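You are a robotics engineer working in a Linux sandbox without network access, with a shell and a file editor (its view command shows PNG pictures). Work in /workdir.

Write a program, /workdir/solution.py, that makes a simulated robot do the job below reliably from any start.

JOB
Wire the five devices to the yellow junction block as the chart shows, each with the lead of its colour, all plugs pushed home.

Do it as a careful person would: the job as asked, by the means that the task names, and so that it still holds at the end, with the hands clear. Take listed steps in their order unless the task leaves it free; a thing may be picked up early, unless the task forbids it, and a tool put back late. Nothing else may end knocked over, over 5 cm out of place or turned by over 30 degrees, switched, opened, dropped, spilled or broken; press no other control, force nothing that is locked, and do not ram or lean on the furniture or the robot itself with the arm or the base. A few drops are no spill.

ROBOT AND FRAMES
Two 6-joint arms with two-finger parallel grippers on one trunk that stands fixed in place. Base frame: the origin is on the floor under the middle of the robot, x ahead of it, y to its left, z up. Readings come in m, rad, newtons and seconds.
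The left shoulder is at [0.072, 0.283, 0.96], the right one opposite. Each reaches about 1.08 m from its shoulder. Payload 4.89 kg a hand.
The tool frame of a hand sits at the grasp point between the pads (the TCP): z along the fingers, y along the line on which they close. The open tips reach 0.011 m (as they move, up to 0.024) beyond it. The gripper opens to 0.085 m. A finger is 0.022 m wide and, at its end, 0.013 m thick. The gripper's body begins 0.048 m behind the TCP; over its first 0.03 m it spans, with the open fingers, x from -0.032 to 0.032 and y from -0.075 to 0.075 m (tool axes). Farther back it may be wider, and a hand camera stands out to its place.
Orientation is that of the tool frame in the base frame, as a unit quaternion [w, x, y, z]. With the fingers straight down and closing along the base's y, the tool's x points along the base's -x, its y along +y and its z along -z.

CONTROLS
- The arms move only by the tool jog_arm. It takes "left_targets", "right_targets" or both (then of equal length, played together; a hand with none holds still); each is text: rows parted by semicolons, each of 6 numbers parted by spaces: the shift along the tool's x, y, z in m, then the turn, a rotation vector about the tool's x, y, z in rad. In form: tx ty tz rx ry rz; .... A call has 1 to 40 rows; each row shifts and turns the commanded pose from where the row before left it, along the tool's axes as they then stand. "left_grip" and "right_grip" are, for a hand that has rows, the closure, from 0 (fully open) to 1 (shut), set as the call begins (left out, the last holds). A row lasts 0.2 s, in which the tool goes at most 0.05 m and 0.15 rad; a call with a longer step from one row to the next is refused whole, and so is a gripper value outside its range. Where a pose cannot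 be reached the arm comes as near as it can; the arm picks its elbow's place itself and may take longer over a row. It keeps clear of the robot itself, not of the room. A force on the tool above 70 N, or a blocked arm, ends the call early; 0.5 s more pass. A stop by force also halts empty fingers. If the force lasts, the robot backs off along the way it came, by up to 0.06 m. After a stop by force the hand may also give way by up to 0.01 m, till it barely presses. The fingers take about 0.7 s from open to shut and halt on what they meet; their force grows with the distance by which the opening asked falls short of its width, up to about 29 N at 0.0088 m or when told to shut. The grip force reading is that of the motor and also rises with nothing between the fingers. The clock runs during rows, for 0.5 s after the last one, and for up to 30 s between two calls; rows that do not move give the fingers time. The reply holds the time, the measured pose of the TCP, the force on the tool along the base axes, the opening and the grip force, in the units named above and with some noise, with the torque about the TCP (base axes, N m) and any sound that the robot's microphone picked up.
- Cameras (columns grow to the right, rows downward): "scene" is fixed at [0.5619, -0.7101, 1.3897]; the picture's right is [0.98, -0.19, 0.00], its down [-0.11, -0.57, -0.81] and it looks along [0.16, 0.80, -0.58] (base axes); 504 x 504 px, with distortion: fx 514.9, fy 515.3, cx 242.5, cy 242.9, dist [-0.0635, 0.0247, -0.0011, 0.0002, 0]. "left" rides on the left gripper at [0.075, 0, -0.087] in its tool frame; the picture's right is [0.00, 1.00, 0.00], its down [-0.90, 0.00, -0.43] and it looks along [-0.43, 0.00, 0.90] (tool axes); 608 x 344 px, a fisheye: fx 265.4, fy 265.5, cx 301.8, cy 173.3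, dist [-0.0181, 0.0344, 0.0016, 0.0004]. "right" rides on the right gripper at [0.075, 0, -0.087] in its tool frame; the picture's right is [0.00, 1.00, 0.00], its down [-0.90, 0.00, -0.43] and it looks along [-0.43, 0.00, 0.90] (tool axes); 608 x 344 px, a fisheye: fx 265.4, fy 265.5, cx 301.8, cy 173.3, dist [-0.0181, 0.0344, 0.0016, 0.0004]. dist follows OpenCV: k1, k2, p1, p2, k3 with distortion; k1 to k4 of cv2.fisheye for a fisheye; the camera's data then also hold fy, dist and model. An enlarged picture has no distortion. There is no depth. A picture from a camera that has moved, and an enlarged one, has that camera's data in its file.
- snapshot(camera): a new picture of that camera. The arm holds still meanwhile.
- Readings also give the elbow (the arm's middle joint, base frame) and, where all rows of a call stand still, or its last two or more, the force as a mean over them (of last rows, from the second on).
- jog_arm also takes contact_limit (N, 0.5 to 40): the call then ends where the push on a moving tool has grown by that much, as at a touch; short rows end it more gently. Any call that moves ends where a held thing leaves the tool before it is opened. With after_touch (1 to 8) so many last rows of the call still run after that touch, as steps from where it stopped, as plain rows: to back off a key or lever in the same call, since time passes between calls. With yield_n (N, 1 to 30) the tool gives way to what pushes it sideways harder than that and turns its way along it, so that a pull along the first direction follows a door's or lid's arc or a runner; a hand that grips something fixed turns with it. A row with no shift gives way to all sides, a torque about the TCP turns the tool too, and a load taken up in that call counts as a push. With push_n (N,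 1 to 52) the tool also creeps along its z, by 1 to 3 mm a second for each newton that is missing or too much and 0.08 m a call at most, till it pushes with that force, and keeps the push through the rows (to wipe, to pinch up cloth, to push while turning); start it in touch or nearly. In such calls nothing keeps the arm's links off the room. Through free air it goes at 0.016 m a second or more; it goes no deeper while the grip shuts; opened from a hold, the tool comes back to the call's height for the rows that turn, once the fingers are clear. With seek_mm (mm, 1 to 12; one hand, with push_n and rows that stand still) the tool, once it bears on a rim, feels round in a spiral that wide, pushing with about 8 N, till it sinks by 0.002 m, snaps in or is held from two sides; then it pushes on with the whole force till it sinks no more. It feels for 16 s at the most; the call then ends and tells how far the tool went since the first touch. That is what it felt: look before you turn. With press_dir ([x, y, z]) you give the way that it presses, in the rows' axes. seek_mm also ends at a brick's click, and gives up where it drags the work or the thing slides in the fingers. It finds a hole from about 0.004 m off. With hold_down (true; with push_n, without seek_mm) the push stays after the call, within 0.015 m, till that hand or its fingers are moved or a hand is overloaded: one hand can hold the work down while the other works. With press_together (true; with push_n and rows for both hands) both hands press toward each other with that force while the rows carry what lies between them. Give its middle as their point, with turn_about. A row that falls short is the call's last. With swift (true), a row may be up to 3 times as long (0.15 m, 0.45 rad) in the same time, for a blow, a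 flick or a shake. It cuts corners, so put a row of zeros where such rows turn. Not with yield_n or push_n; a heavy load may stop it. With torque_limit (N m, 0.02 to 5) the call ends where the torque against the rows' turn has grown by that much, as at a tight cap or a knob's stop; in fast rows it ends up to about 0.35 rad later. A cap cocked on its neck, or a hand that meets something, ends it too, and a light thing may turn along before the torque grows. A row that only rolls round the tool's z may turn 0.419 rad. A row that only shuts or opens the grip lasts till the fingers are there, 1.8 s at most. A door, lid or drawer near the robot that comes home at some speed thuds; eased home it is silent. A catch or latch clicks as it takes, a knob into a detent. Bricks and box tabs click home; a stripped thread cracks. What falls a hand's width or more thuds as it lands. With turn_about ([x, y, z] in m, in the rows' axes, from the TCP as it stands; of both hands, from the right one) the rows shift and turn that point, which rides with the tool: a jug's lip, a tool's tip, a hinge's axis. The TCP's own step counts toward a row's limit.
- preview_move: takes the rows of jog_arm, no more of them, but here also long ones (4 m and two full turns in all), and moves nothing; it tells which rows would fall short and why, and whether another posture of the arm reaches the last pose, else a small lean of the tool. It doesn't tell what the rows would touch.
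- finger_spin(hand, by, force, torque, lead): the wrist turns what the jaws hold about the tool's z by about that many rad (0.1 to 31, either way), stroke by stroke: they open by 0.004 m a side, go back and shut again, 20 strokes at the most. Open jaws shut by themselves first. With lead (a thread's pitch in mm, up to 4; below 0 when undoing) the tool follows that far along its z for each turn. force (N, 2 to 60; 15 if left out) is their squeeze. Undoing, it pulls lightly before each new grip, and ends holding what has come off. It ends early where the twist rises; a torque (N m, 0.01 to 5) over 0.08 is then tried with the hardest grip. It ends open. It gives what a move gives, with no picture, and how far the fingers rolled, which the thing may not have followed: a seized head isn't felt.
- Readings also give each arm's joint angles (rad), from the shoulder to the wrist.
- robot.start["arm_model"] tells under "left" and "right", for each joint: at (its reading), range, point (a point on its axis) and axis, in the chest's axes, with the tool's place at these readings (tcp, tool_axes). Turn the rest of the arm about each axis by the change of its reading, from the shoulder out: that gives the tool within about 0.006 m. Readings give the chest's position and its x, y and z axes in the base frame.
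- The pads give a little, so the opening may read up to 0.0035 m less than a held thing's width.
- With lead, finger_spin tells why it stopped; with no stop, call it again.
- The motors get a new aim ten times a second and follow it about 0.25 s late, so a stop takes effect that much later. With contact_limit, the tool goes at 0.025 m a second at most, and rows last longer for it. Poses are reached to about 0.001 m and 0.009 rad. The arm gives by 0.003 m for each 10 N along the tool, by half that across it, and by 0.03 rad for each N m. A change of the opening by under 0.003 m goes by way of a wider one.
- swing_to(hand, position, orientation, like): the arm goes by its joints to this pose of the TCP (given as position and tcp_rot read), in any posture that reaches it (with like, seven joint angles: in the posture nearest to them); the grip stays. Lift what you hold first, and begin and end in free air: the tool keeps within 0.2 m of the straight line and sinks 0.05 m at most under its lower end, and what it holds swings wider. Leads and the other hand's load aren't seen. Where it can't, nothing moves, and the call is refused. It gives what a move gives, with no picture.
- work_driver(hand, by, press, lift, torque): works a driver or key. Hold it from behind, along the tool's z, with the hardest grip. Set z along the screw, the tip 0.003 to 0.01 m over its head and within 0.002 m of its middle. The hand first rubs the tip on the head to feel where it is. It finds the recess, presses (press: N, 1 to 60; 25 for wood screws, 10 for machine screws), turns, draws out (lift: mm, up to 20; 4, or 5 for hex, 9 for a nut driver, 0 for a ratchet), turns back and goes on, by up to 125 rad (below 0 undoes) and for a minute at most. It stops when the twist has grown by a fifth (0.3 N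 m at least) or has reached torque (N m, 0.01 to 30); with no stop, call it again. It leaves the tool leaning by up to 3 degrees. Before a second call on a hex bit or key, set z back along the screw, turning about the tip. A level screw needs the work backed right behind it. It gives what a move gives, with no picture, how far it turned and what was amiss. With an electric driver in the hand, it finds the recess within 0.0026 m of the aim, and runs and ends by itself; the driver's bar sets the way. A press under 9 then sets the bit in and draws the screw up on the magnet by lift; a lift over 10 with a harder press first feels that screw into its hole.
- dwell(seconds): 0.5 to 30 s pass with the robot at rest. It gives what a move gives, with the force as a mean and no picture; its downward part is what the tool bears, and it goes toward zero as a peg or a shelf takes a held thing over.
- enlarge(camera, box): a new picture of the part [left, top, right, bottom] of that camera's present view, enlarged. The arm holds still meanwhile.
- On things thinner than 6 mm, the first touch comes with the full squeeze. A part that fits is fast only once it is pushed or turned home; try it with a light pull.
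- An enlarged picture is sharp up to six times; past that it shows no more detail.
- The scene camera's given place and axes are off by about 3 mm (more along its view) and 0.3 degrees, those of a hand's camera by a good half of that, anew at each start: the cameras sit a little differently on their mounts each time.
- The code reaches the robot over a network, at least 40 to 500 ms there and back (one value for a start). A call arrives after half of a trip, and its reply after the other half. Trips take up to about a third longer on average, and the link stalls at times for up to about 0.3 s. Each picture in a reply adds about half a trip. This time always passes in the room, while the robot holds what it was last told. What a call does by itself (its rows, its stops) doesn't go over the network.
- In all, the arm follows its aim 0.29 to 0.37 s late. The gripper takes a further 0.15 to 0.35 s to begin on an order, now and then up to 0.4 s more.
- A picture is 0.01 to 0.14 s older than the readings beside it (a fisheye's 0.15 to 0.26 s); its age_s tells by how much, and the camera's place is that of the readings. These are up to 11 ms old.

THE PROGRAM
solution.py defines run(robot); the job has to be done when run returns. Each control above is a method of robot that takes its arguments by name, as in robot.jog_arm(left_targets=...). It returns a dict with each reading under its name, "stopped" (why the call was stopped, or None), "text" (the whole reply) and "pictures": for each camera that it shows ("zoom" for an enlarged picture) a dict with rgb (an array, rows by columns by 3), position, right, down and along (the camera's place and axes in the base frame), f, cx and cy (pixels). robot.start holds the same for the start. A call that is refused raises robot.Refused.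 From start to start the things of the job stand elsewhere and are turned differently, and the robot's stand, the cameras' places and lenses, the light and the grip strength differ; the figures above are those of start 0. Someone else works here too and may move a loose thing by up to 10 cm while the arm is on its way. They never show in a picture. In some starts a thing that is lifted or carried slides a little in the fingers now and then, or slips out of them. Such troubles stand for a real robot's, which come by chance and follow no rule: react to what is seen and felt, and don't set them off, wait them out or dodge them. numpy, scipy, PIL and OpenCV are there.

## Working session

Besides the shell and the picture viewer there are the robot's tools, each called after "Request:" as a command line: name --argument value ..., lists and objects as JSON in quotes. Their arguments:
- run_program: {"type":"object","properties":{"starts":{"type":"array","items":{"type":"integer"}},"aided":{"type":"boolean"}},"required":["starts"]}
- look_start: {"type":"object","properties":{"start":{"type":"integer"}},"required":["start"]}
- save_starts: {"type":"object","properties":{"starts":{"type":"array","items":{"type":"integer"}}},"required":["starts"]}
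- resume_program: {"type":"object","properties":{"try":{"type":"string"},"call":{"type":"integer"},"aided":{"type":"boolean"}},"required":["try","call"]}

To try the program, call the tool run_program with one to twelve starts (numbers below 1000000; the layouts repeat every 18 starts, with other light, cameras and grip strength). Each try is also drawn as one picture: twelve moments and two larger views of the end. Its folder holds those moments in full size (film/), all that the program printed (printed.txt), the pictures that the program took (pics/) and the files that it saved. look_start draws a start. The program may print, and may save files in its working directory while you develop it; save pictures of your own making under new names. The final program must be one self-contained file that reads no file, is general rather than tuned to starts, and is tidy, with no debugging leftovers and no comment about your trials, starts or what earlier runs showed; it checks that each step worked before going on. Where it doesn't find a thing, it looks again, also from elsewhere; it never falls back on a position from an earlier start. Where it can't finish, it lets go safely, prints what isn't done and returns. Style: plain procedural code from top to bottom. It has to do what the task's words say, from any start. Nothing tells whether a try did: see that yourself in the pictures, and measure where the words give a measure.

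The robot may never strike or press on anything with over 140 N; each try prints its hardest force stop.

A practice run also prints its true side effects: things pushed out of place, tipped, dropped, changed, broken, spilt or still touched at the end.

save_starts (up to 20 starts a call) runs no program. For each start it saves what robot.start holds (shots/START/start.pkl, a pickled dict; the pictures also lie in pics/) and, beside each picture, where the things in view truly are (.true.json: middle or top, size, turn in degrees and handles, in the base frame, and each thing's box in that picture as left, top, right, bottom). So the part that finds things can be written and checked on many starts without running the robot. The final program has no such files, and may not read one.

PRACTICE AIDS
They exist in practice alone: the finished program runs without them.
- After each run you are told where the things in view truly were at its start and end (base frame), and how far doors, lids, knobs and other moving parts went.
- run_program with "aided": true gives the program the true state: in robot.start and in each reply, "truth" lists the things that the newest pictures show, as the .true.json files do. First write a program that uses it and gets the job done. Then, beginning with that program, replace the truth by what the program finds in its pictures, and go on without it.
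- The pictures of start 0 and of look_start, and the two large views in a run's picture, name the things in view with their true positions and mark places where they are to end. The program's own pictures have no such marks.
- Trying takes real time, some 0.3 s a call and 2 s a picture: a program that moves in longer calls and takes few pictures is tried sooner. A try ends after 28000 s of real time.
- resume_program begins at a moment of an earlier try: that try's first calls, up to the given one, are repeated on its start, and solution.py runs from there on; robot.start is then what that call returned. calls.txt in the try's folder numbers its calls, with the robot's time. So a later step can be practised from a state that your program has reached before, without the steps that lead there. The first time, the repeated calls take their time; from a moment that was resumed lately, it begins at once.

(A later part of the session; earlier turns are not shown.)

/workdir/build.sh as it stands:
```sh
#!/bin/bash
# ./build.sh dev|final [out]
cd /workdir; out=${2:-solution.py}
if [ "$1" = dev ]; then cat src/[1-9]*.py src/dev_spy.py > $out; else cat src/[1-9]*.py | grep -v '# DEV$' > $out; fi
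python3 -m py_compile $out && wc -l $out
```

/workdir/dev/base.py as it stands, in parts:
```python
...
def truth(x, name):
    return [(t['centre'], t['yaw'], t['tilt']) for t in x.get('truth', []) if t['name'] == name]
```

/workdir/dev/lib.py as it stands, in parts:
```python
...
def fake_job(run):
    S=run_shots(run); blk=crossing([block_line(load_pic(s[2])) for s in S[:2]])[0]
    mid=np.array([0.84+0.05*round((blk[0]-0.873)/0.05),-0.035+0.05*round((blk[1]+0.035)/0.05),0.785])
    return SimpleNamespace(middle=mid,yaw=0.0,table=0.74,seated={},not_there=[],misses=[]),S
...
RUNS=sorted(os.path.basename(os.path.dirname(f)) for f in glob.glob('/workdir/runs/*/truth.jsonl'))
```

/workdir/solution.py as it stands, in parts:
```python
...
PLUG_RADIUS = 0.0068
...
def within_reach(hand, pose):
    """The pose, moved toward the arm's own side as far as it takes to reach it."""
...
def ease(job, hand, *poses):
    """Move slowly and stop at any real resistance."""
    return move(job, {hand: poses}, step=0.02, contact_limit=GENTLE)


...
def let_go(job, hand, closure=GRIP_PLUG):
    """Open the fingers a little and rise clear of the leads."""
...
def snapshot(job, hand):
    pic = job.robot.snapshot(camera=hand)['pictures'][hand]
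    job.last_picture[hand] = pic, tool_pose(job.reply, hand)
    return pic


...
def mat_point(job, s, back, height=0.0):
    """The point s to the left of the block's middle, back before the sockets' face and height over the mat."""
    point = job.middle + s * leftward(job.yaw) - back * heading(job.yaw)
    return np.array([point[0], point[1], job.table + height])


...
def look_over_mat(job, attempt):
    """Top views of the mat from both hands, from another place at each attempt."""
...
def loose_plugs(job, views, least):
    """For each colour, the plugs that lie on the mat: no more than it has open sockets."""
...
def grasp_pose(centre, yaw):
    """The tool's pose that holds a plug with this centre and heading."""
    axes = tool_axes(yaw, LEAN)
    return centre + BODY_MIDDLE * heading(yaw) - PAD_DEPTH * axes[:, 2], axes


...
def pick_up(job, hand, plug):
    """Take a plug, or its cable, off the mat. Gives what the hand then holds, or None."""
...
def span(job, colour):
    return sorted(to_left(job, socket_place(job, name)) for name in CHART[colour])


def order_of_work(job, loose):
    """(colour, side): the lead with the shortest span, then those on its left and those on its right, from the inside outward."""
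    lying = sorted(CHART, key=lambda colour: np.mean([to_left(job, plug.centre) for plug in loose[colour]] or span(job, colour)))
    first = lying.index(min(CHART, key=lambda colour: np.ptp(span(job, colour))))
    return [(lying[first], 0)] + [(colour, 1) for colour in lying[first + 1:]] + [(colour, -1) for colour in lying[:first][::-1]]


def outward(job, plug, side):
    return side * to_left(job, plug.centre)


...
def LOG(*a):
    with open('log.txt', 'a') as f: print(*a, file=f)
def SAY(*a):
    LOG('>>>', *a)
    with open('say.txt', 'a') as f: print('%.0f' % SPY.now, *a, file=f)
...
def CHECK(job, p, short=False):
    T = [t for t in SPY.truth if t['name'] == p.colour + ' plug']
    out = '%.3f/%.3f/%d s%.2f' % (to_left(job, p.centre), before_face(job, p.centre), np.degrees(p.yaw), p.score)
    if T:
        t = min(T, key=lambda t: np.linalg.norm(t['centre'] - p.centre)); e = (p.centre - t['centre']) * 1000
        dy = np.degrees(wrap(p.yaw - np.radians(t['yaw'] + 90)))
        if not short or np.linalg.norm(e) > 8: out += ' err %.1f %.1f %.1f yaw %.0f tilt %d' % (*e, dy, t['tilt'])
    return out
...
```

View /tmp/a.png

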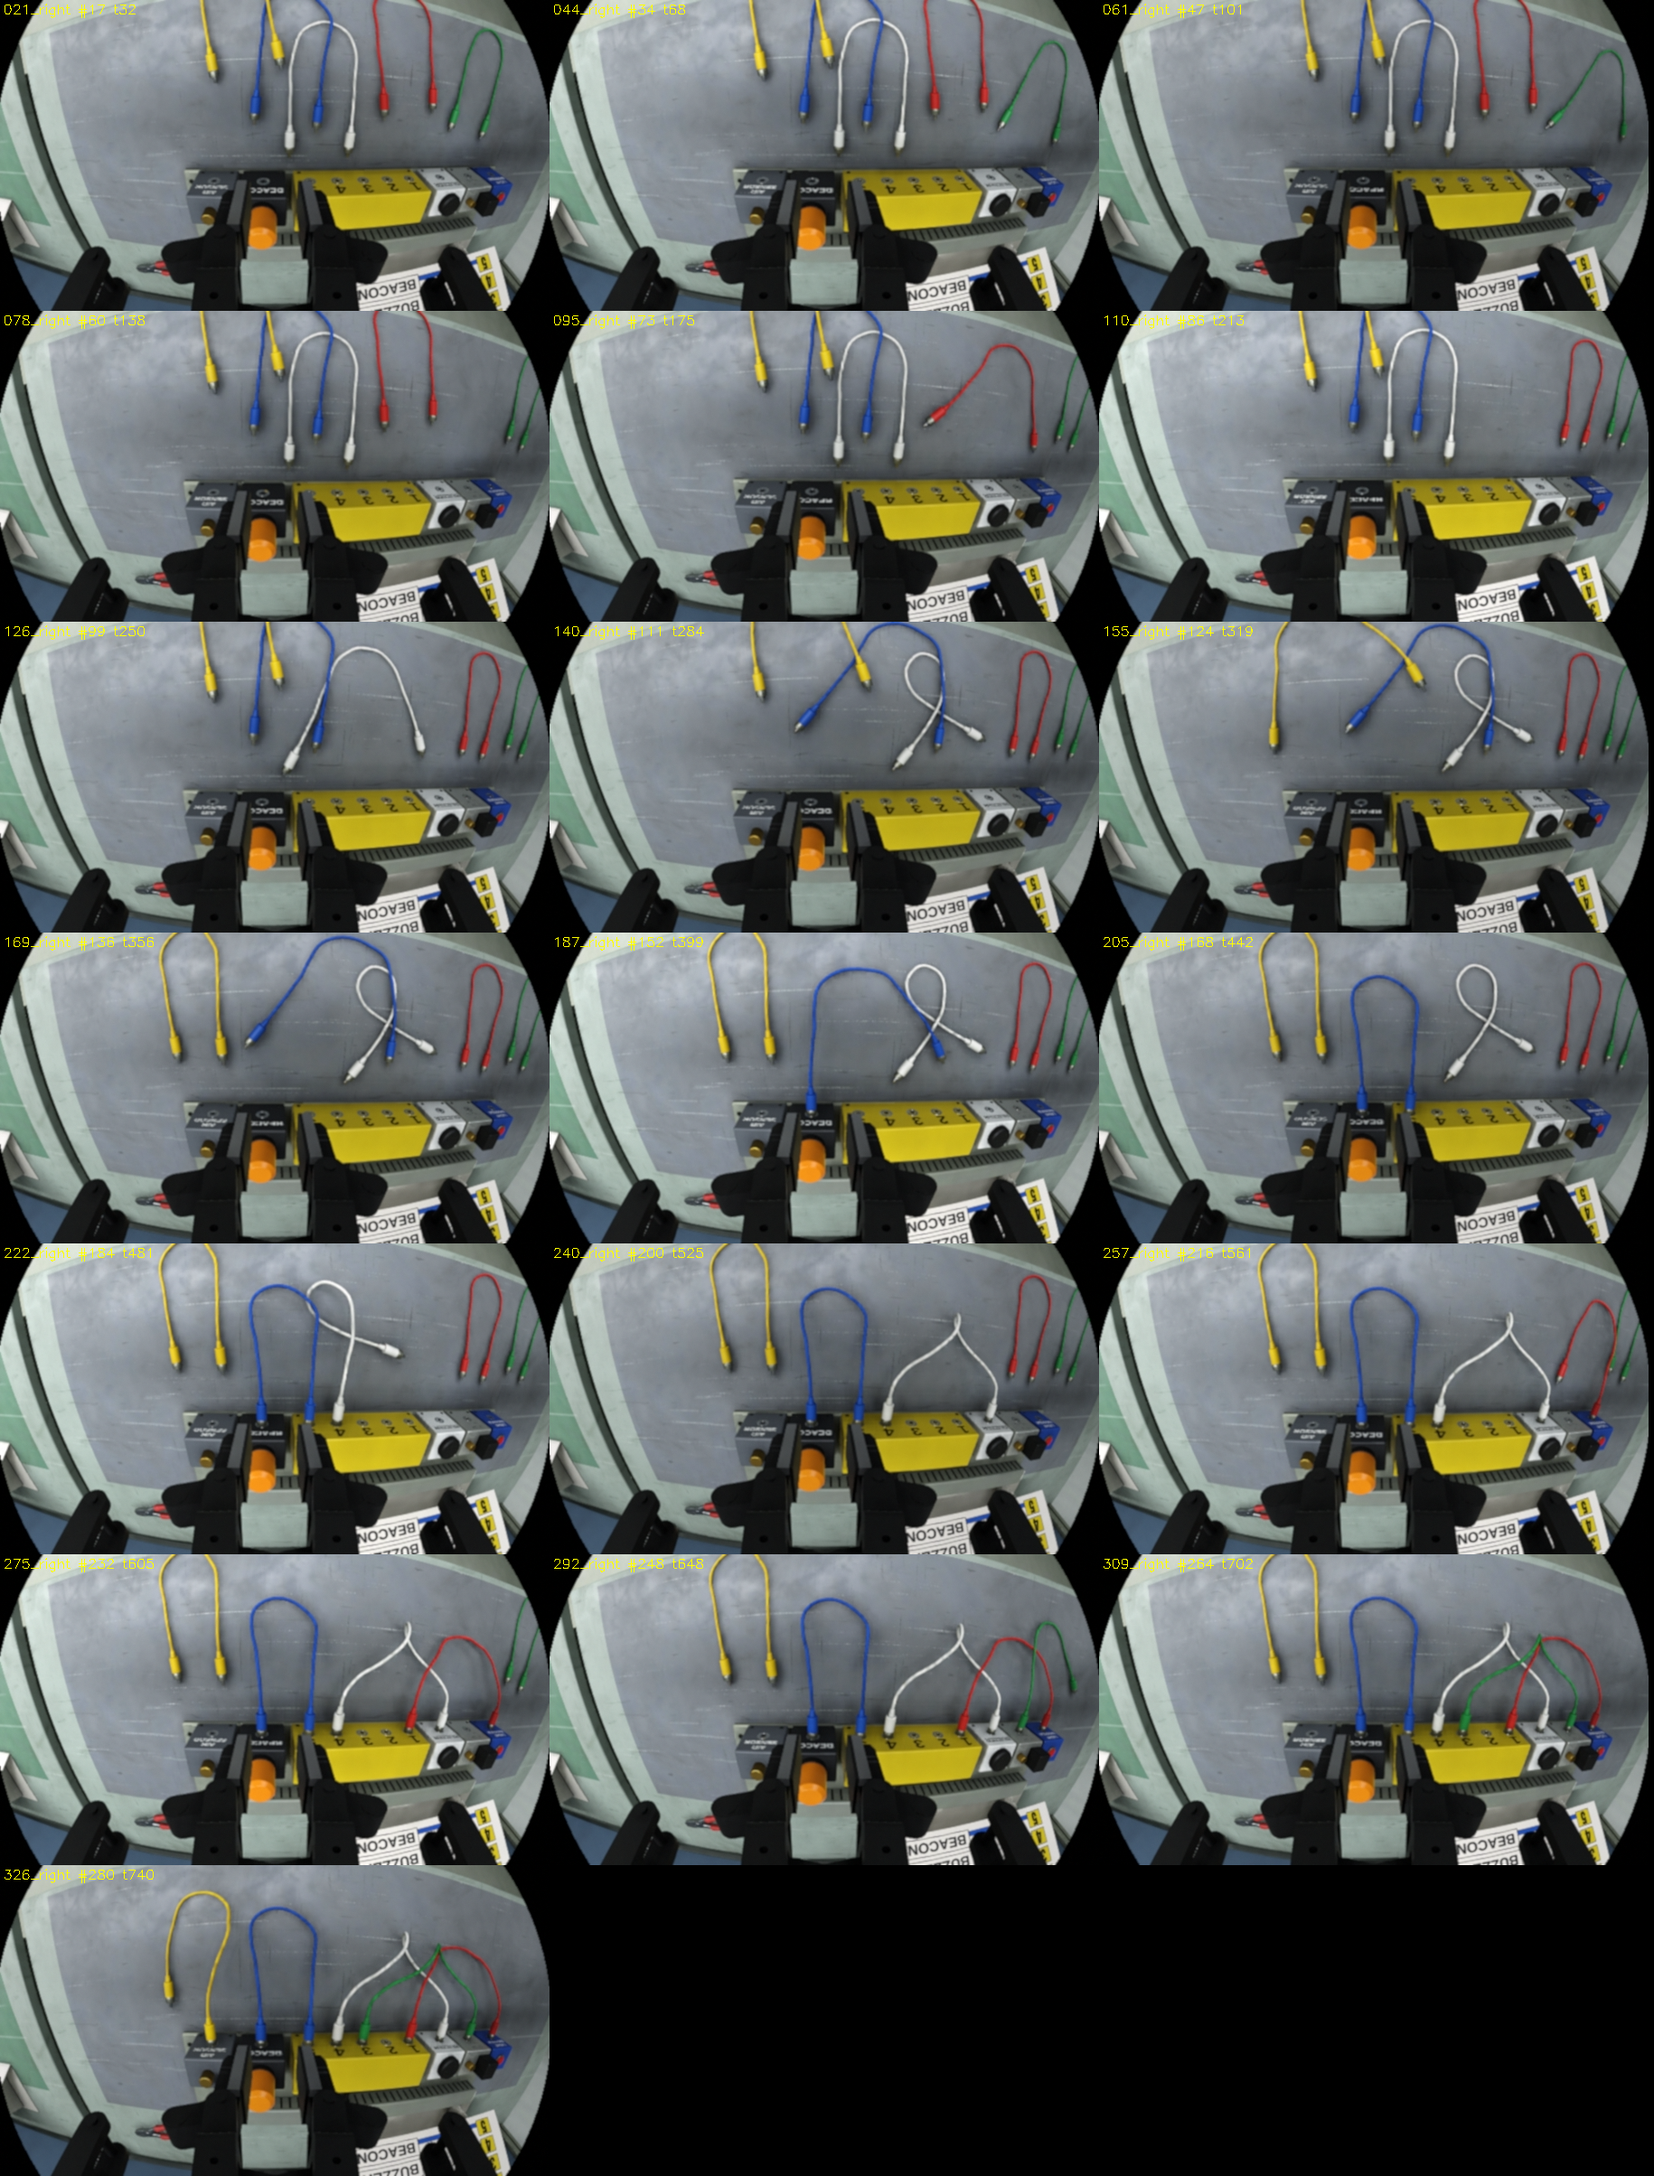

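```bash
cd /workdir && cp -r src src_v2 && cat > dev/exp_dangle.py <<'E'

def held_pose(job, hold, s, back, height):
    return within_reach(hold.hand, grasp_pose(mat_point(job, s, back + hold.behind, PLUG_RADIUS + 0.002 + height), job.yaw))

def wire_up(job):
    views = look_over_mat(job, 0)
    loose = loose_plugs(job, views, 0.55)
    order = order_of_work(job, loose)
    colours = [c for c, _ in order]
    for side in (1, -1):
        plan, place = [], -9
        for colour in [c for c, s in order if s == side]:
            covered = [side * s for c in colours[:colours.index(colour)] for s in span(job, c)]
            limit = max([place, *covered]) + 0.04
            here = [outward(job, p, side) for c in colours[:colours.index(colour)] for p in loose[c] if c == 'blue']
            limit = max(limit, max(here) + 0.04)
            ss = sorted(outward(job, p, side) for p in loose[colour])
            if ss[0] < limit:
                plan.append((colour, limit + 0.02)); place = limit + 0.09
            else:
                place = ss[1]
        SAY('plan', side, plan)
        for colour, s0 in plan[::-1]:
            for attempt in range(3):
                plug = max(loose[colour], key=lambda p: outward(job, p, side))
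                hand = 'left' if side > 0 else 'right'
                hold = pick_up(job, hand, plug)
                if hold:
                    SAY('draw', colour, s0, hold.behind)
                    ok = ease(job, hand, held_pose(job, hold, side * (s0 + 0.1), 0.08, 0.15), held_pose(job, hold, side * (s0 + 0.05), 0.05, 0.36))
                    job.robot.snapshot(camera='scene')
                    ok = ease(job, hand, held_pose(job, hold, side * s0, 0.03, 0.45))
                    job.robot.snapshot(camera='scene')
                    ok = ease(job, hand, held_pose(job, hold, side * s0, 0.03, 0.39), held_pose(job, hold, side * s0, 0.17, 0.24))
                    job.robot.snapshot(camera='scene')
                    ok = ease(job, hand, held_pose(job, hold, side * (s0 + 0.07), 0.17, 0.16), held_pose(job, hold, side * (s0 + 0.07), 0.08, 0))
                    let_go(job, hand, hold.opening)
                views = look_over_mat(job, 0)
                loose = loose_plugs(job, views, 0.55)
                LOG('\nt=%.0f' % job.reply['time'], colour, {c[0]: [CHECK(job, p, True) for p in v] for c, v in loose.items()})
                if hold: break
E
./build.sh dev && cat dev/exp_dangle.py >> solution.py
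```

```text
1067 solution.py
```

Request:
run_program --starts '[13,2]' --aided true

```text
start 13: the program ran to its end; ended at 185 s after 58 calls; force stops 0; side effects: none; picture: runs/015_start13/film.png
truly, at the start (base frame, m): green lead middle [0.642, 0.29, 0.743]; green plug middle [0.742, 0.347, 0.746], turned -83.0 degrees; green plug middle [0.752, 0.257, 0.746], turned -83.0 degrees; red lead middle [0.596, 0.039, 0.743]; red plug middle [0.684, 0.111, 0.746], turned -74.0 degrees; red plug middle [0.709, 0.025, 0.746], turned -74.0 degrees; white lead middle [0.674, 0.047, 0.744]; white plug middle [0.79, 0.042, 0.746], turned -118.0 degrees; white plug middle [0.747, -0.038, 0.746], turned -118.0 degrees; blue lead middle [0.632, -0.141, 0.743]; blue plug middle [0.737, -0.097, 0.746], turned -91.0 degrees; blue plug middle [0.736, -0.187, 0.746], turned -91.0 degrees; yellow lead middle [0.655, -0.281, 0.743]; yellow plug middle [0.765, -0.251, 0.746], turned -98.0 degrees; yellow plug middle [0.753, -0.34, 0.746], turned -98.0 degrees
truly, at the end (base frame, m): green lead middle [0.626, 0.377, 0.743]; green plug middle [0.757, 0.38, 0.747], turned -102.0 degrees; green plug middle [0.686, 0.296, 0.746], turned -107.0 degrees; red lead middle [0.609, 0.247, 0.744]; red plug middle [0.741, 0.241, 0.746], turned -113.0 degrees; red plug middle [0.645, 0.134, 0.746], turned -132.0 degrees; white lead middle [0.681, 0.062, 0.744]; white plug middle [0.791, 0.042, 0.746], turned -132.0 degrees; white plug middle [0.744, -0.036, 0.746], turned -128.0 degrees; blue lead middle [0.632, -0.141, 0.743]; blue plug middle [0.737, -0.097, 0.746], turned -91.0 degrees; blue plug middle [0.736, -0.187, 0.746], turned -91.0 degrees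; yellow lead middle [0.655, -0.281, 0.743]; yellow plug middle [0.765, -0.251, 0.746], turned -98.0 degrees; yellow plug middle [0.753, -0.34, 0.746], turned -98.0 degrees
Not done: red lead to port 1, red lead to light barrier, yellow lead to port 2, yellow lead to air sensor, green lead to port 3, green lead to stop valve, white lead to port 4, white lead to buzzer, blue lead to port 5, blue lead to beacon.

start 2: the program ran to its end; ended at 310 s after 87 calls; force stops 0; side effects: none; picture: runs/015_start2/film.png
truly, at the start (base frame, m): green lead middle [0.65, 0.1, 0.743]; green plug middle [0.76, 0.13, 0.746], turned -98.0 degrees; green plug middle [0.748, 0.041, 0.746], turned -98.0 degrees; red lead middle [0.623, -0.078, 0.743]; red plug middle [0.718, -0.014, 0.746], turned -79.0 degrees; red plug middle [0.735, -0.103, 0.746], turned -79.0 degrees; white lead middle [0.691, -0.196, 0.743]; white plug middle [0.796, -0.152, 0.746], turned -91.0 degrees; white plug middle [0.796, -0.242, 0.746], turned -90.0 degrees; blue lead middle [0.646, -0.237, 0.744]; blue plug middle [0.757, -0.203, 0.746], turned -93.0 degrees; blue plug middle [0.745, -0.291, 0.746], turned -96.0 degrees; yellow lead middle [0.573, -0.321, 0.743]; yellow plug middle [0.67, -0.259, 0.747], turned -77.0 degrees; yellow plug middle [0.684, -0.348, 0.746], turned -82.0 degrees
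truly, at the end (base frame, m): green lead middle [0.63, 0.281, 0.743]; green plug middle [0.76, 0.285, 0.747], turned -102.0 degrees; green plug middle [0.691, 0.196, 0.746], turned -111.0 degrees; red lead middle [0.623, 0.14, 0.743]; red plug middle [0.753, 0.142, 0.747], turned -102.0 degrees; red plug middle [0.686, 0.063, 0.746], turned -105.0 degrees; white lead middle [0.618, -0.132, 0.745]; white plug middle [0.728, -0.109, 0.749], turned -91.0 degrees; white plug middle [0.688, -0.094, 0.746], turned -35.0 degrees; blue lead middle [0.637, -0.228, 0.743]; blue plug middle [0.734, -0.146, 0.746], turned -73.0 degrees; blue plug middle [0.745, -0.291, 0.746], turned -93.0 degrees; yellow lead middle [0.629, -0.419, 0.743]; yellow plug middle [0.689, -0.338, 0.746], turned -73.0 degrees; yellow plug middle [0.76, -0.422, 0.747], turned -75.0 degrees
Not done: red lead to port 1, red lead to light barrier, yellow lead to port 2, yellow lead to air sensor, green lead to port 3, green lead to stop valve, white lead to port 4, white lead to buzzer, blue lead to port 5, blue lead to beacon.
```

```bash
cd /workdir && cat runs/015_start13/say.txt runs/015_start2/say.txt; grep -h 'STOP\|stopped\|heard' runs/015_*/log.txt | cut -c1-200; python3 dev/at.py 015_start13 20 400 /tmp/a.png left,scene;  python3 dev/at.py 015_start2 20 400 /tmp/b.png right,scene
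```

```text
14 plan 1 [('red', np.float64(0.20479464806451264)), ('green', np.float64(0.34415620076736736))]
30 draw green 0.34415620076736736 0.0
123 draw red 0.20479464806451264 0.081
180 plan -1 []
15 plan 1 [('white', np.float64(-0.007764801117678421)), ('red', np.float64(0.20420212484259537)), ('green', np.float64(0.3445934323931256))]
32 draw green 0.3445934323931256 0.0
106 draw red 0.20420212484259537 0.0
181 draw white -0.007764801117678421 0.0
231 plan -1 [('yellow', np.float64(0.2150492413237872))]
248 draw yellow 0.2150492413237872 0.0
  #33 94.6 l [0.6184 0.0925 0.769 ] F [-1.1, 0.4, 2.5] w 0.0136 contact_limit stopped in row 5 (left hand): the force on the tool changed by as much as was asked; the commanded pose now lies on the ro
  #34 100.7 l [ 0.7101 -0.019   0.7659] F [-0.3, 0.6, 0.7] w 0.0245 contact_limit stopped in row 6 (left hand): the force on the tool changed by as much as was asked; the commanded pose now lies on th
  #62 221.9 l [ 0.7279 -0.1041  0.7668] F [-0.2, -0.1, 1.2] w 0.0127 contact_limit stopped in row 14 (left hand): the force on the tool changed by as much as was asked; the commanded pose now lies on 
  #81 295.1 r [ 0.7508 -0.4194  0.7671] F [0.8, -0.4, -0.1] w 0.0129 contact_limit stopped in row 17 (right hand): the force on the tool changed by as much as was asked; the commanded pose now lies on
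22 22
(1032, 1830, 3)
34 34
(1376, 1830, 3)
```

View /tmp/a.png

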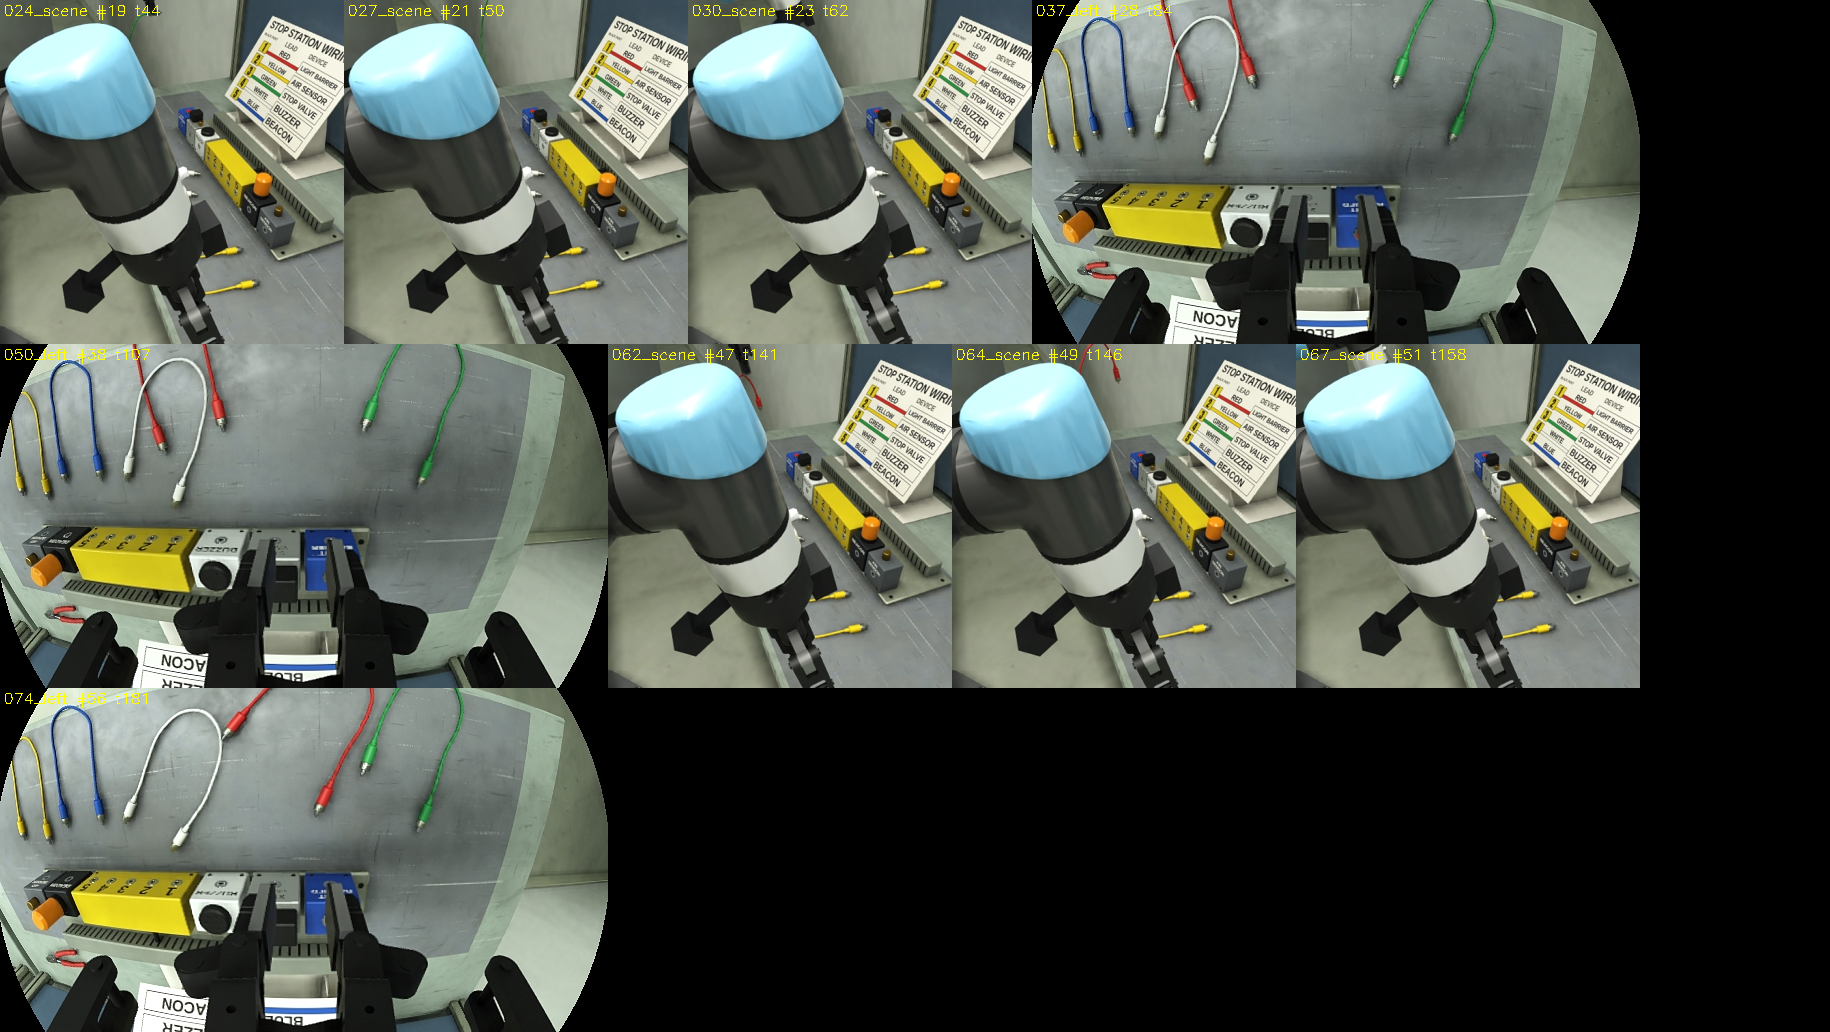

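View /tmp/b.png

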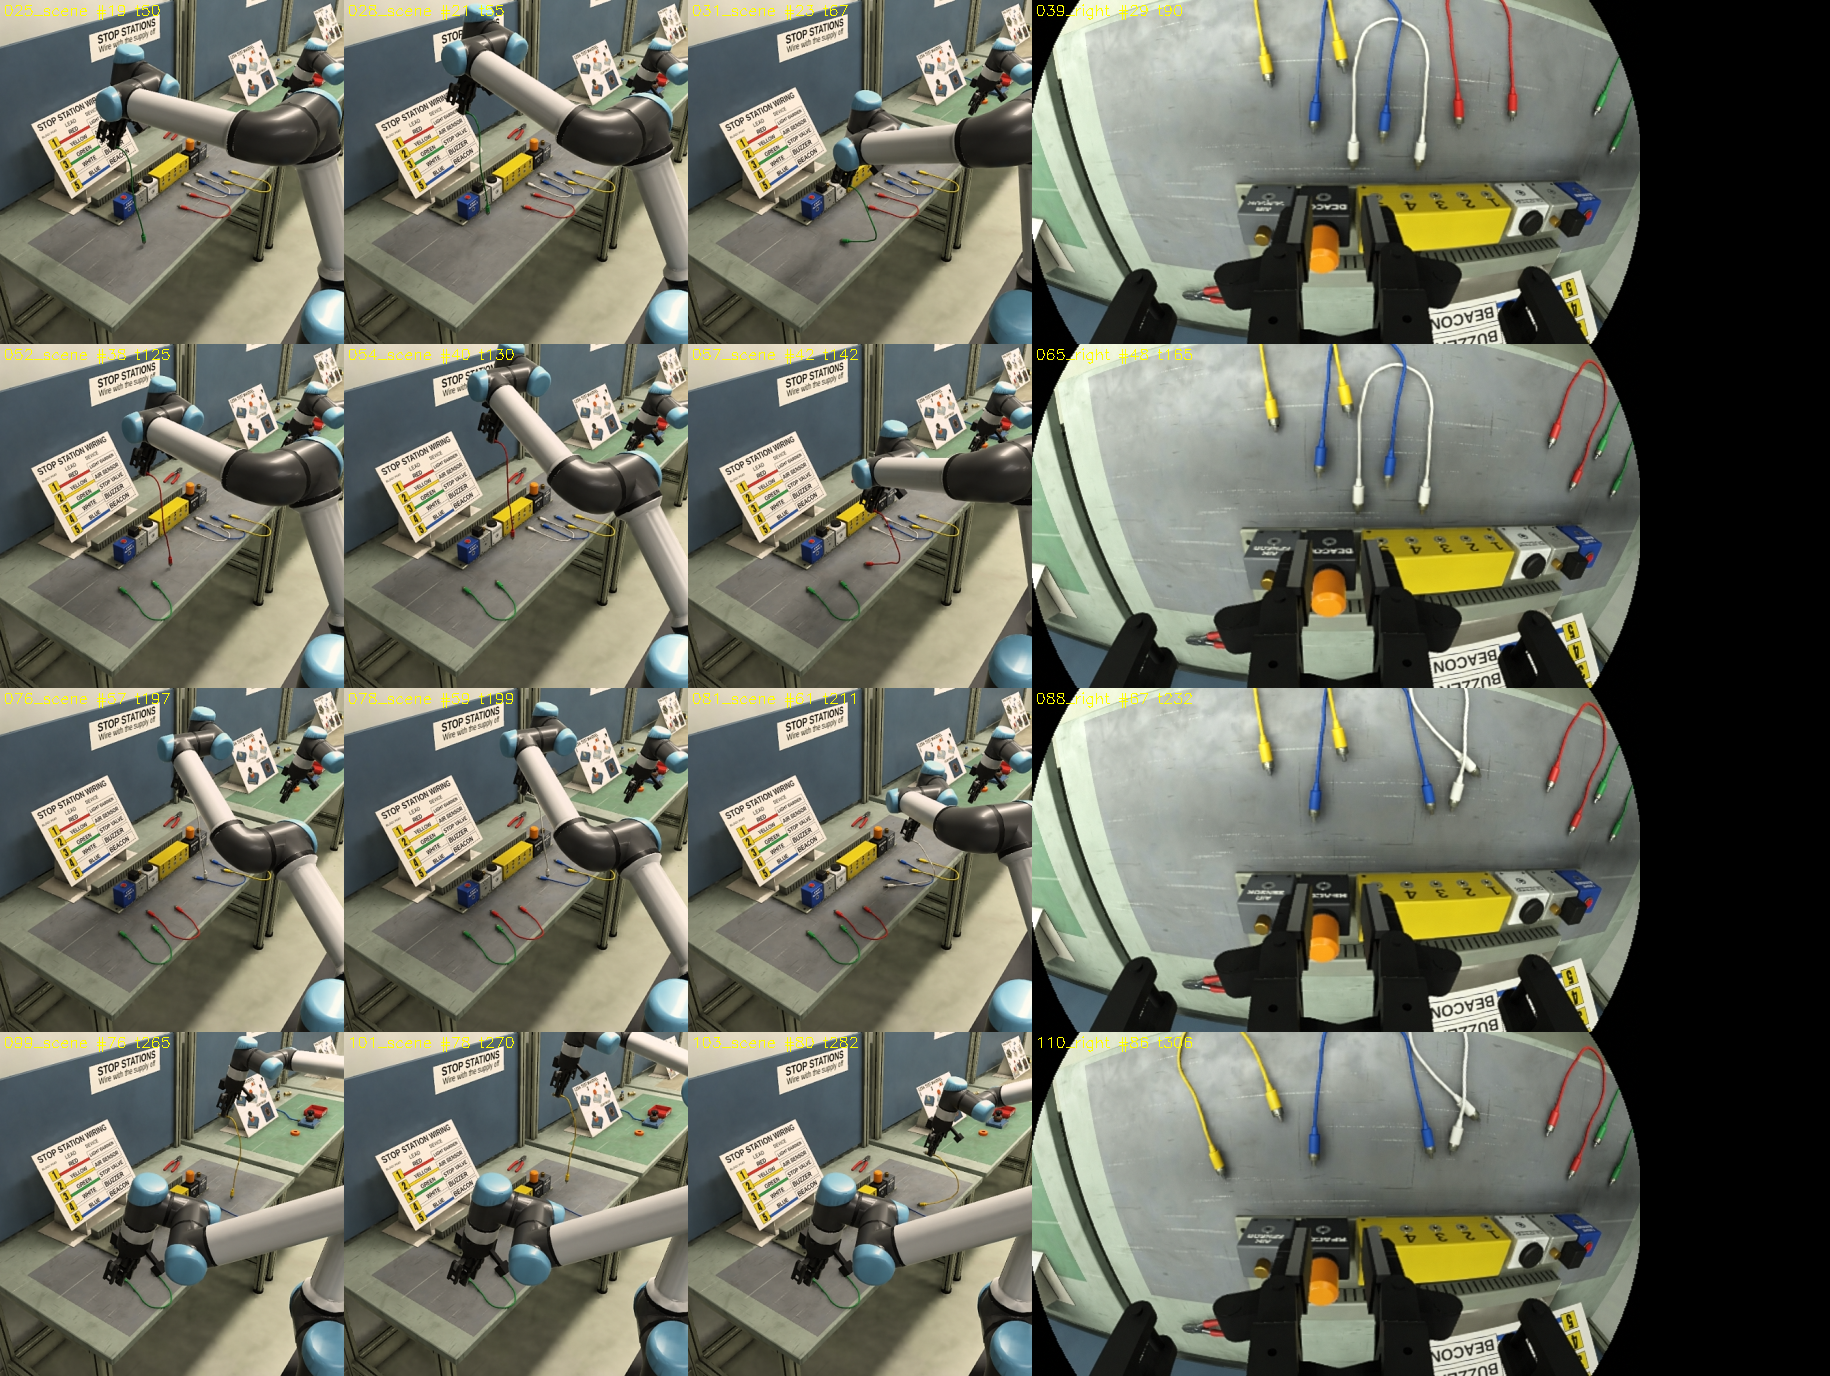

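```bash
cd /workdir && python3 - <<'E'
import json,numpy as np
for run in ('015_start2','015_start13'):
  for l in open('runs/%s/truth.jsonl'%run):
    n,name,kw,T,last=json.loads(l)
    if kw.get('camera')=='scene':
        up=[t for t in T if 'plug' in t['name'] and t['centre'][2]>0.9]
        cs={t['name'] for t in up}|{t['name'] for t in T if 'plug' in t['name'] and t['centre'][2]>0.752}
        print(n,last['left_position'],last['right_position'],[(t['name'][0],t['centre'],t['yaw'],t['tilt']) for t in T if t['name'] in cs])
E
grep '^  #\(5[5-9]\|6[0-3]\) ' runs/015_start2/log.txt | cut -c1-250
python3 - <<'E'
import json,glob,numpy as np
for s in range(18):
    P={}
    for f in glob.glob('/workdir/shots/%d/pics/*.true.json'%s)+glob.glob('/workdir/shots/%d/*.true.json'%s):
        d=json.load(open(f)); d=d if isinstance(d,list) else d.get('things',d)
        for t in d:
            if 'plug' in t['name']: P.setdefault(t['name'][0],set()).add((t['centre'][1],t['centre'][0],round(t['yaw']+90)))
    print(s,' | '.join(c+' '+' '.join('%.2f/%.2f/%d'%p for p in sorted(P.get(c,[]))) for c in 'ybwrg'))
E
```

```text
19 [0.7814, 0.2608, 1.1247] [0.5486, -0.4982, 1.0214] [('g', [0.793, 0.261, 1.106], -91.0, 90), ('g', [0.707, 0.236, 0.773], 126.0, 7)]
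21 [0.7973, 0.2096, 1.2142] [0.5485, -0.4982, 1.0214] [('g', [0.809, 0.21, 1.196], -90.0, 90), ('g', [0.732, 0.2, 0.86], 124.0, 5)]
23 [0.6586, 0.2083, 1.0082] [0.5486, -0.4981, 1.0214] [('g', [0.67, 0.209, 0.988], -90.0, 90), ('g', [0.678, 0.201, 0.753], -154.0, 67)]
38 [0.7791, 0.1186, 1.1271] [0.5518, -0.5031, 1.0206] [('r', [0.789, 0.118, 1.107], -90.0, 90), ('r', [0.703, 0.09, 0.774], 127.0, 7)]
40 [0.799, 0.0694, 1.2185] [0.5518, -0.5031, 1.0206] [('r', [0.808, 0.07, 1.198], -90.0, 90), ('r', [0.73, 0.062, 0.861], 123.0, 4)]
42 [0.6598, 0.07, 1.0081] [0.5518, -0.5031, 1.0206] [('r', [0.669, 0.07, 0.988], -90.0, 90), ('r', [0.678, 0.06, 0.753], -150.0, 66)]
57 [0.7762, -0.0922, 1.1264] [0.5536, -0.5018, 1.0183] [('w', [0.786, -0.092, 1.107], -90.0, 90), ('w', [0.7, -0.138, 0.775], 133.0, 9)]
59 [0.7736, -0.08, 1.1436] [0.5536, -0.5017, 1.0183] [('w', [0.784, -0.081, 1.123], -90.0, 90), ('w', [0.703, -0.135, 0.793], 133.0, 11)]
61 [0.6612, -0.1837, 0.948] [0.5536, -0.5018, 1.0183] [('w', [0.67, -0.185, 0.928], -90.0, 90), ('w', [0.695, -0.108, 0.746], -49.0, 90)]
76 [0.5464, 0.4996, 1.0199] [0.78, -0.3984, 1.124] [('y', [0.716, -0.393, 0.768], 100.0, 4), ('y', [0.793, -0.399, 1.105], -90.0, 91)]
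78 [0.5464, 0.4996, 1.0199] [0.8015, -0.3506, 1.2163] [('y', [0.74, -0.34, 0.859], 100.0, 5), ('y', [0.814, -0.35, 1.197], -90.0, 91)]
80 [0.5464, 0.4995, 1.0199] [0.6603, -0.348, 1.006] [('y', [0.678, -0.339, 0.752], 57.0, 68), ('y', [0.672, -0.348, 0.987], -90.0, 91)]
19 [0.7775, 0.3568, 1.1296] [0.5492, -0.5, 1.0184] [('g', [0.789, 0.358, 1.11], -90.0, 90), ('g', [0.707, 0.341, 0.775], 125.0, 5)]
21 [0.7974, 0.3085, 1.2188] [0.5492, -0.5, 1.0184] [('g', [0.809, 0.309, 1.199], -90.0, 90), ('g', [0.733, 0.3, 0.863], 123.0, 5)]
23 [0.6579, 0.3068, 1.0099] [0.5492, -0.5, 1.0184] [('g', [0.669, 0.307, 0.989], -90.0, 90), ('g', [0.677, 0.297, 0.753], -154.0, 66)]
47 [0.6961, 0.2192, 1.1283] [0.5492, -0.5004, 1.021] [('r', [0.736, 0.229, 1.019], -128.0, 18), ('r', [0.667, 0.204, 0.842], -159.0, 4)]
49 [0.7186, 0.1684, 1.2191] [0.5492, -0.5005, 1.021] [('r', [0.758, 0.179, 1.109], -128.0, 17), ('r', [0.684, 0.159, 0.932], -159.0, 3)]
51 [0.577, 0.1675, 1.008] [0.5492, -0.5004, 1.021] [('r', [0.617, 0.178, 0.898], -125.0, 17), ('r', [0.573, 0.154, 0.762], -156.0, 35)]
  #55 181.1 l [ 0.7851 -0.1524  0.8238] F [-0.1, 0.0, 0.4] w 0.0127 contact_limit  
  #56 196.9 l [ 0.7762 -0.0922  1.1264] F [-0.4, -1.0, -0.4] w 0.0127 contact_limit  
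  #58 199.0 l [ 0.7736 -0.08    1.1436] F [0.4, 0.5, -0.5] w 0.0127 contact_limit  
  #60 210.8 l [ 0.6612 -0.1837  0.948 ] F [0.1, 0.0, -0.8] w 0.0127 contact_limit  
  #62 221.9 l [ 0.7279 -0.1041  0.7668] F [-0.2, -0.1, 1.2] w 0.0127 contact_limit stopped in row 14 (left hand): the force on the tool changed by as much as was asked; the commanded pose now lies on the row's line, as far along as t stopped in row 1
  #63 223.9 l [ 0.7278 -0.1041  0.7663] F [-0.4, -0.1, 2.1] w 0.0251  
0 y -0.22/0.73/-10 -0.13/0.77/-13 | b -0.18/0.77/6 -0.09/0.74/5 | w -0.04/0.77/-15 0.05/0.79/-17 | r 0.10/0.74/8 0.18/0.72/8 | g 0.23/0.69/-5 0.32/0.70/-5
1 y -0.24/0.83/32 -0.17/0.78/32 | b -0.03/0.75/17 0.06/0.72/18 | w 0.01/0.84/-2 0.10/0.84/-2 | r 0.13/0.74/-31 0.20/0.79/-31 | g 0.19/0.72/-24 0.27/0.75/-23
2 y -0.35/0.68/8 -0.26/0.67/13 | b -0.29/0.74/-6 -0.20/0.76/-3 | w -0.24/0.80/0 -0.15/0.80/-1 | r -0.10/0.73/11 -0.01/0.72/11 | g 0.04/0.75/-8 0.13/0.76/-8
3 y -0.45/0.75/-2 -0.36/0.76/-2 | b -0.28/0.73/-23 -0.19/0.77/-20 | w -0.13/0.78/34 -0.07/0.70/31 | r -0.01/0.79/0 0.08/0.80/-5 | g 0.04/0.75/22 0.13/0.72/19
4 y -0.43/0.73/13 -0.34/0.71/13 | b -0.28/0.75/-3 -0.21/0.75/-5 | w -0.24/0.78/17 -0.15/0.76/11 | r -0.08/0.71/15 0.01/0.68/15 | g 0.19/0.79/19 0.28/0.76/19
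5 y -0.32/0.83/-7 -0.23/0.84/-7 | b -0.19/0.79/17 -0.10/0.76/17 | w -0.05/0.81/-6 0.04/0.82/-6 | r 0.11/0.84/20 0.20/0.81/20 | g 0.26/0.83/12 0.35/0.81/12
6 y -0.30/0.81/9 -0.22/0.80/9 | b -0.14/0.82/-5 -0.06/0.82/-5 | w 0.01/0.80/5 0.10/0.79/5 | r 0.14/0.81/6 0.23/0.80/6 | g 0.18/0.71/-10 0.27/0.73/-10
7 y -0.34/0.77/-6 -0.25/0.78/-6 | b -0.17/0.75/-23 -0.08/0.79/-23 | w -0.02/0.83/3 0.07/0.83/3 | r 0.08/0.75/-27 0.16/0.80/-27 | g 0.26/0.84/-2 0.35/0.84/-2
8 y -0.29/0.76/-1 -0.20/0.76/-1 | b -0.14/0.75/7 -0.05/0.74/7 | w -0.00/0.76/-3 0.09/0.77/-3 | r 0.16/0.77/-15 0.24/0.79/-15 | g 0.31/0.78/-19 0.40/0.81/-19
9 y -0.40/0.73/-12 -0.31/0.75/-13 | b -0.24/0.74/-8 -0.15/0.75/-8 | w -0.10/0.78/0 -0.01/0.78/1 | r -0.06/0.73/-30 0.03/0.79/-19 | g 0.23/0.79/16 0.32/0.77/16
10 y -0.36/0.77/25 -0.28/0.73/25 | b -0.17/0.79/16 -0.08/0.77/16 | w -0.04/0.80/8 0.05/0.78/8 | r 0.01/0.73/7 0.10/0.72/6 | g 0.27/0.77/31 0.34/0.72/31
11 y -0.36/0.76/-7 -0.27/0.78/-7 | b -0.18/0.73/-14 -0.09/0.76/-14 | w -0.05/0.76/-1 0.04/0.76/-1 | r 0.10/0.75/-19 0.18/0.78/-19 | g 0.25/0.70/-21 0.33/0.73/-21
12 y -0.30/0.83/-2 -0.21/0.84/-2 | b -0.14/0.80/17 -0.05/0.77/17 | w -0.00/0.83/20 0.08/0.81/20 | r 0.15/0.79/-1 0.24/0.80/-1 | g 0.30/0.78/-28 0.38/0.82/-28
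13 y -0.34/0.75/-8 -0.25/0.77/-8 | b -0.19/0.74/-1 -0.10/0.74/-1 | w -0.04/0.75/-28 0.04/0.79/-28 | r 0.03/0.71/16 0.11/0.68/16 | g 0.26/0.75/7 0.35/0.74/7
14 y -0.46/0.80/-10 -0.37/0.81/-10 | b -0.29/0.78/-16 -0.21/0.81/-16 | w -0.16/0.80/4 -0.07/0.80/4 | r -0.01/0.78/-40 0.06/0.83/-40 | g 0.20/0.82/-24 0.28/0.86/-24
15 y -0.18/0.70/-10 -0.09/0.71/-10 | b -0.06/0.79/17 0.03/0.76/17 | w 0.01/0.84/-4 0.10/0.84/-4 | r 0.14/0.85/1 0.23/0.85/1 | g 0.20/0.73/4 0.29/0.72/3
16 y -0.23/0.73/0 -0.14/0.73/2 | b -0.19/0.73/6 -0.10/0.72/7 | w -0.05/0.79/0 0.04/0.79/0 | r 0.12/0.80/6 0.21/0.79/5 | g 0.24/0.71/28 0.31/0.67/32
17 y -0.27/0.74/-11 -0.18/0.75/-11 | b -0.12/0.81/11 -0.03/0.80/11 | w 0.03/0.80/7 0.12/0.78/7 | r 0.16/0.78/-10 0.25/0.79/-10 | g 0.31/0.83/-11 0.40/0.85/-11
```

```bash
cd /workdir && sed -n '55,60p' runs/015_start2/calls.txt | cut -c1-400; grep -h 'left the tool' runs/*/log.txt | cut -c1-90; python3 - <<'E'
exec(open('/workdir/dev/lib.py').read())
seen={}
for run in RUNS:
    L=int(run.split('start')[1])%18
    if L in seen: continue
    try: job,S=fake_job(run)
    except Exception as e: continue
    seen[L]=job.middle
print({k:v[:2].round(3).tolist() for k,v in sorted(seen.items())})
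E
ls shots/0 shots/0/pics; ls runs | head -60 | tr '\n' ' '
```

```text
55 181.1 s jog_arm
56 196.9 s jog_arm
57 197.1 s snapshot
58 199.0 s jog_arm
59 199.2 s snapshot
60 210.8 s jog_arm
  #386 971.2 l [0.7981 0.3457 0.8499] F [-0.2, -0.4, 0.0] w 0.0001 contact_limit stopped i
  #279 739.9 l [0.7402 0.1009 0.7755] F [-0.2, 0.8, 0.9] w 0.0054 contact_limit stopped in
  #43 90.2 l [0.7846 0.2134 0.7978] F [0.9, -0.5, -0.6] w 0.0 contact_limit stopped in row
  #244 603.6 l [0.7952 0.4594 0.8219] F [0.8, 0.5, -0.3] w 0.0003 contact_limit stopped in
  #29 59.9 l [0.749  0.225  0.8256] F [0.4, -0.6, -0.3] w 0.0 contact_limit stopped in row
  #26 58.7 l [0.7299 0.3447 0.8222] F [0.1, 0.0, -0.1] w 0.0 contact_limit stopped in row 
  #89 248.2 r [ 0.726  -0.1896  0.8046] F [-0.2, 0.3, 0.4] w 0.0 contact_limit stopped in 
  #202 572.0 l [0.7676 0.1757 0.8276] F [0.0, -0.1, 0.2] w 0.0002 contact_limit stopped in
{0: [0.84, -0.035], 1: [0.89, 0.015], 2: [0.84, -0.135], 3: [0.84, -0.135], 4: [0.84, -0.135], 6: [0.89, 0.015], 7: [0.89, -0.035], 8: [0.84, 0.015], 9: [0.84, -0.085], 10: [0.84, -0.035], 13: [0.84, -0.035], 14: [0.89, -0.135], 15: [0.89, 0.015], 16: [0.84, -0.035]}
shots/0:
pics
start.pkl

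shots/0/pics:
000_left.json
000_left.png
000_left.true.json
000_right.json
000_right.png
000_right.true.json
000_scene.json
000_scene.png
000_scene.true.json
002_start1 003_start0 004_start0 005_start0 006_start0 007_start18 007_start19 007_start20 007_start21 007_start22 007_start23 007_start24 007_start25 007_start27 007_start31 007_start32 007_start33 008_start0 008_start8 009_start8 010_start0 011_start36 011_start44 012_start37 012_start38 012_start39 012_start42 012_start45 012_start49 012_start50 012_start51 013_start54 013_start55 013_start56 013_start57 013_start58 013_start60 013_start61 013_start63 013_start64 013_start67 013_start69 013_start70 014_start72 014_start73 014_start74 014_start85 015_start13 015_start2 
```

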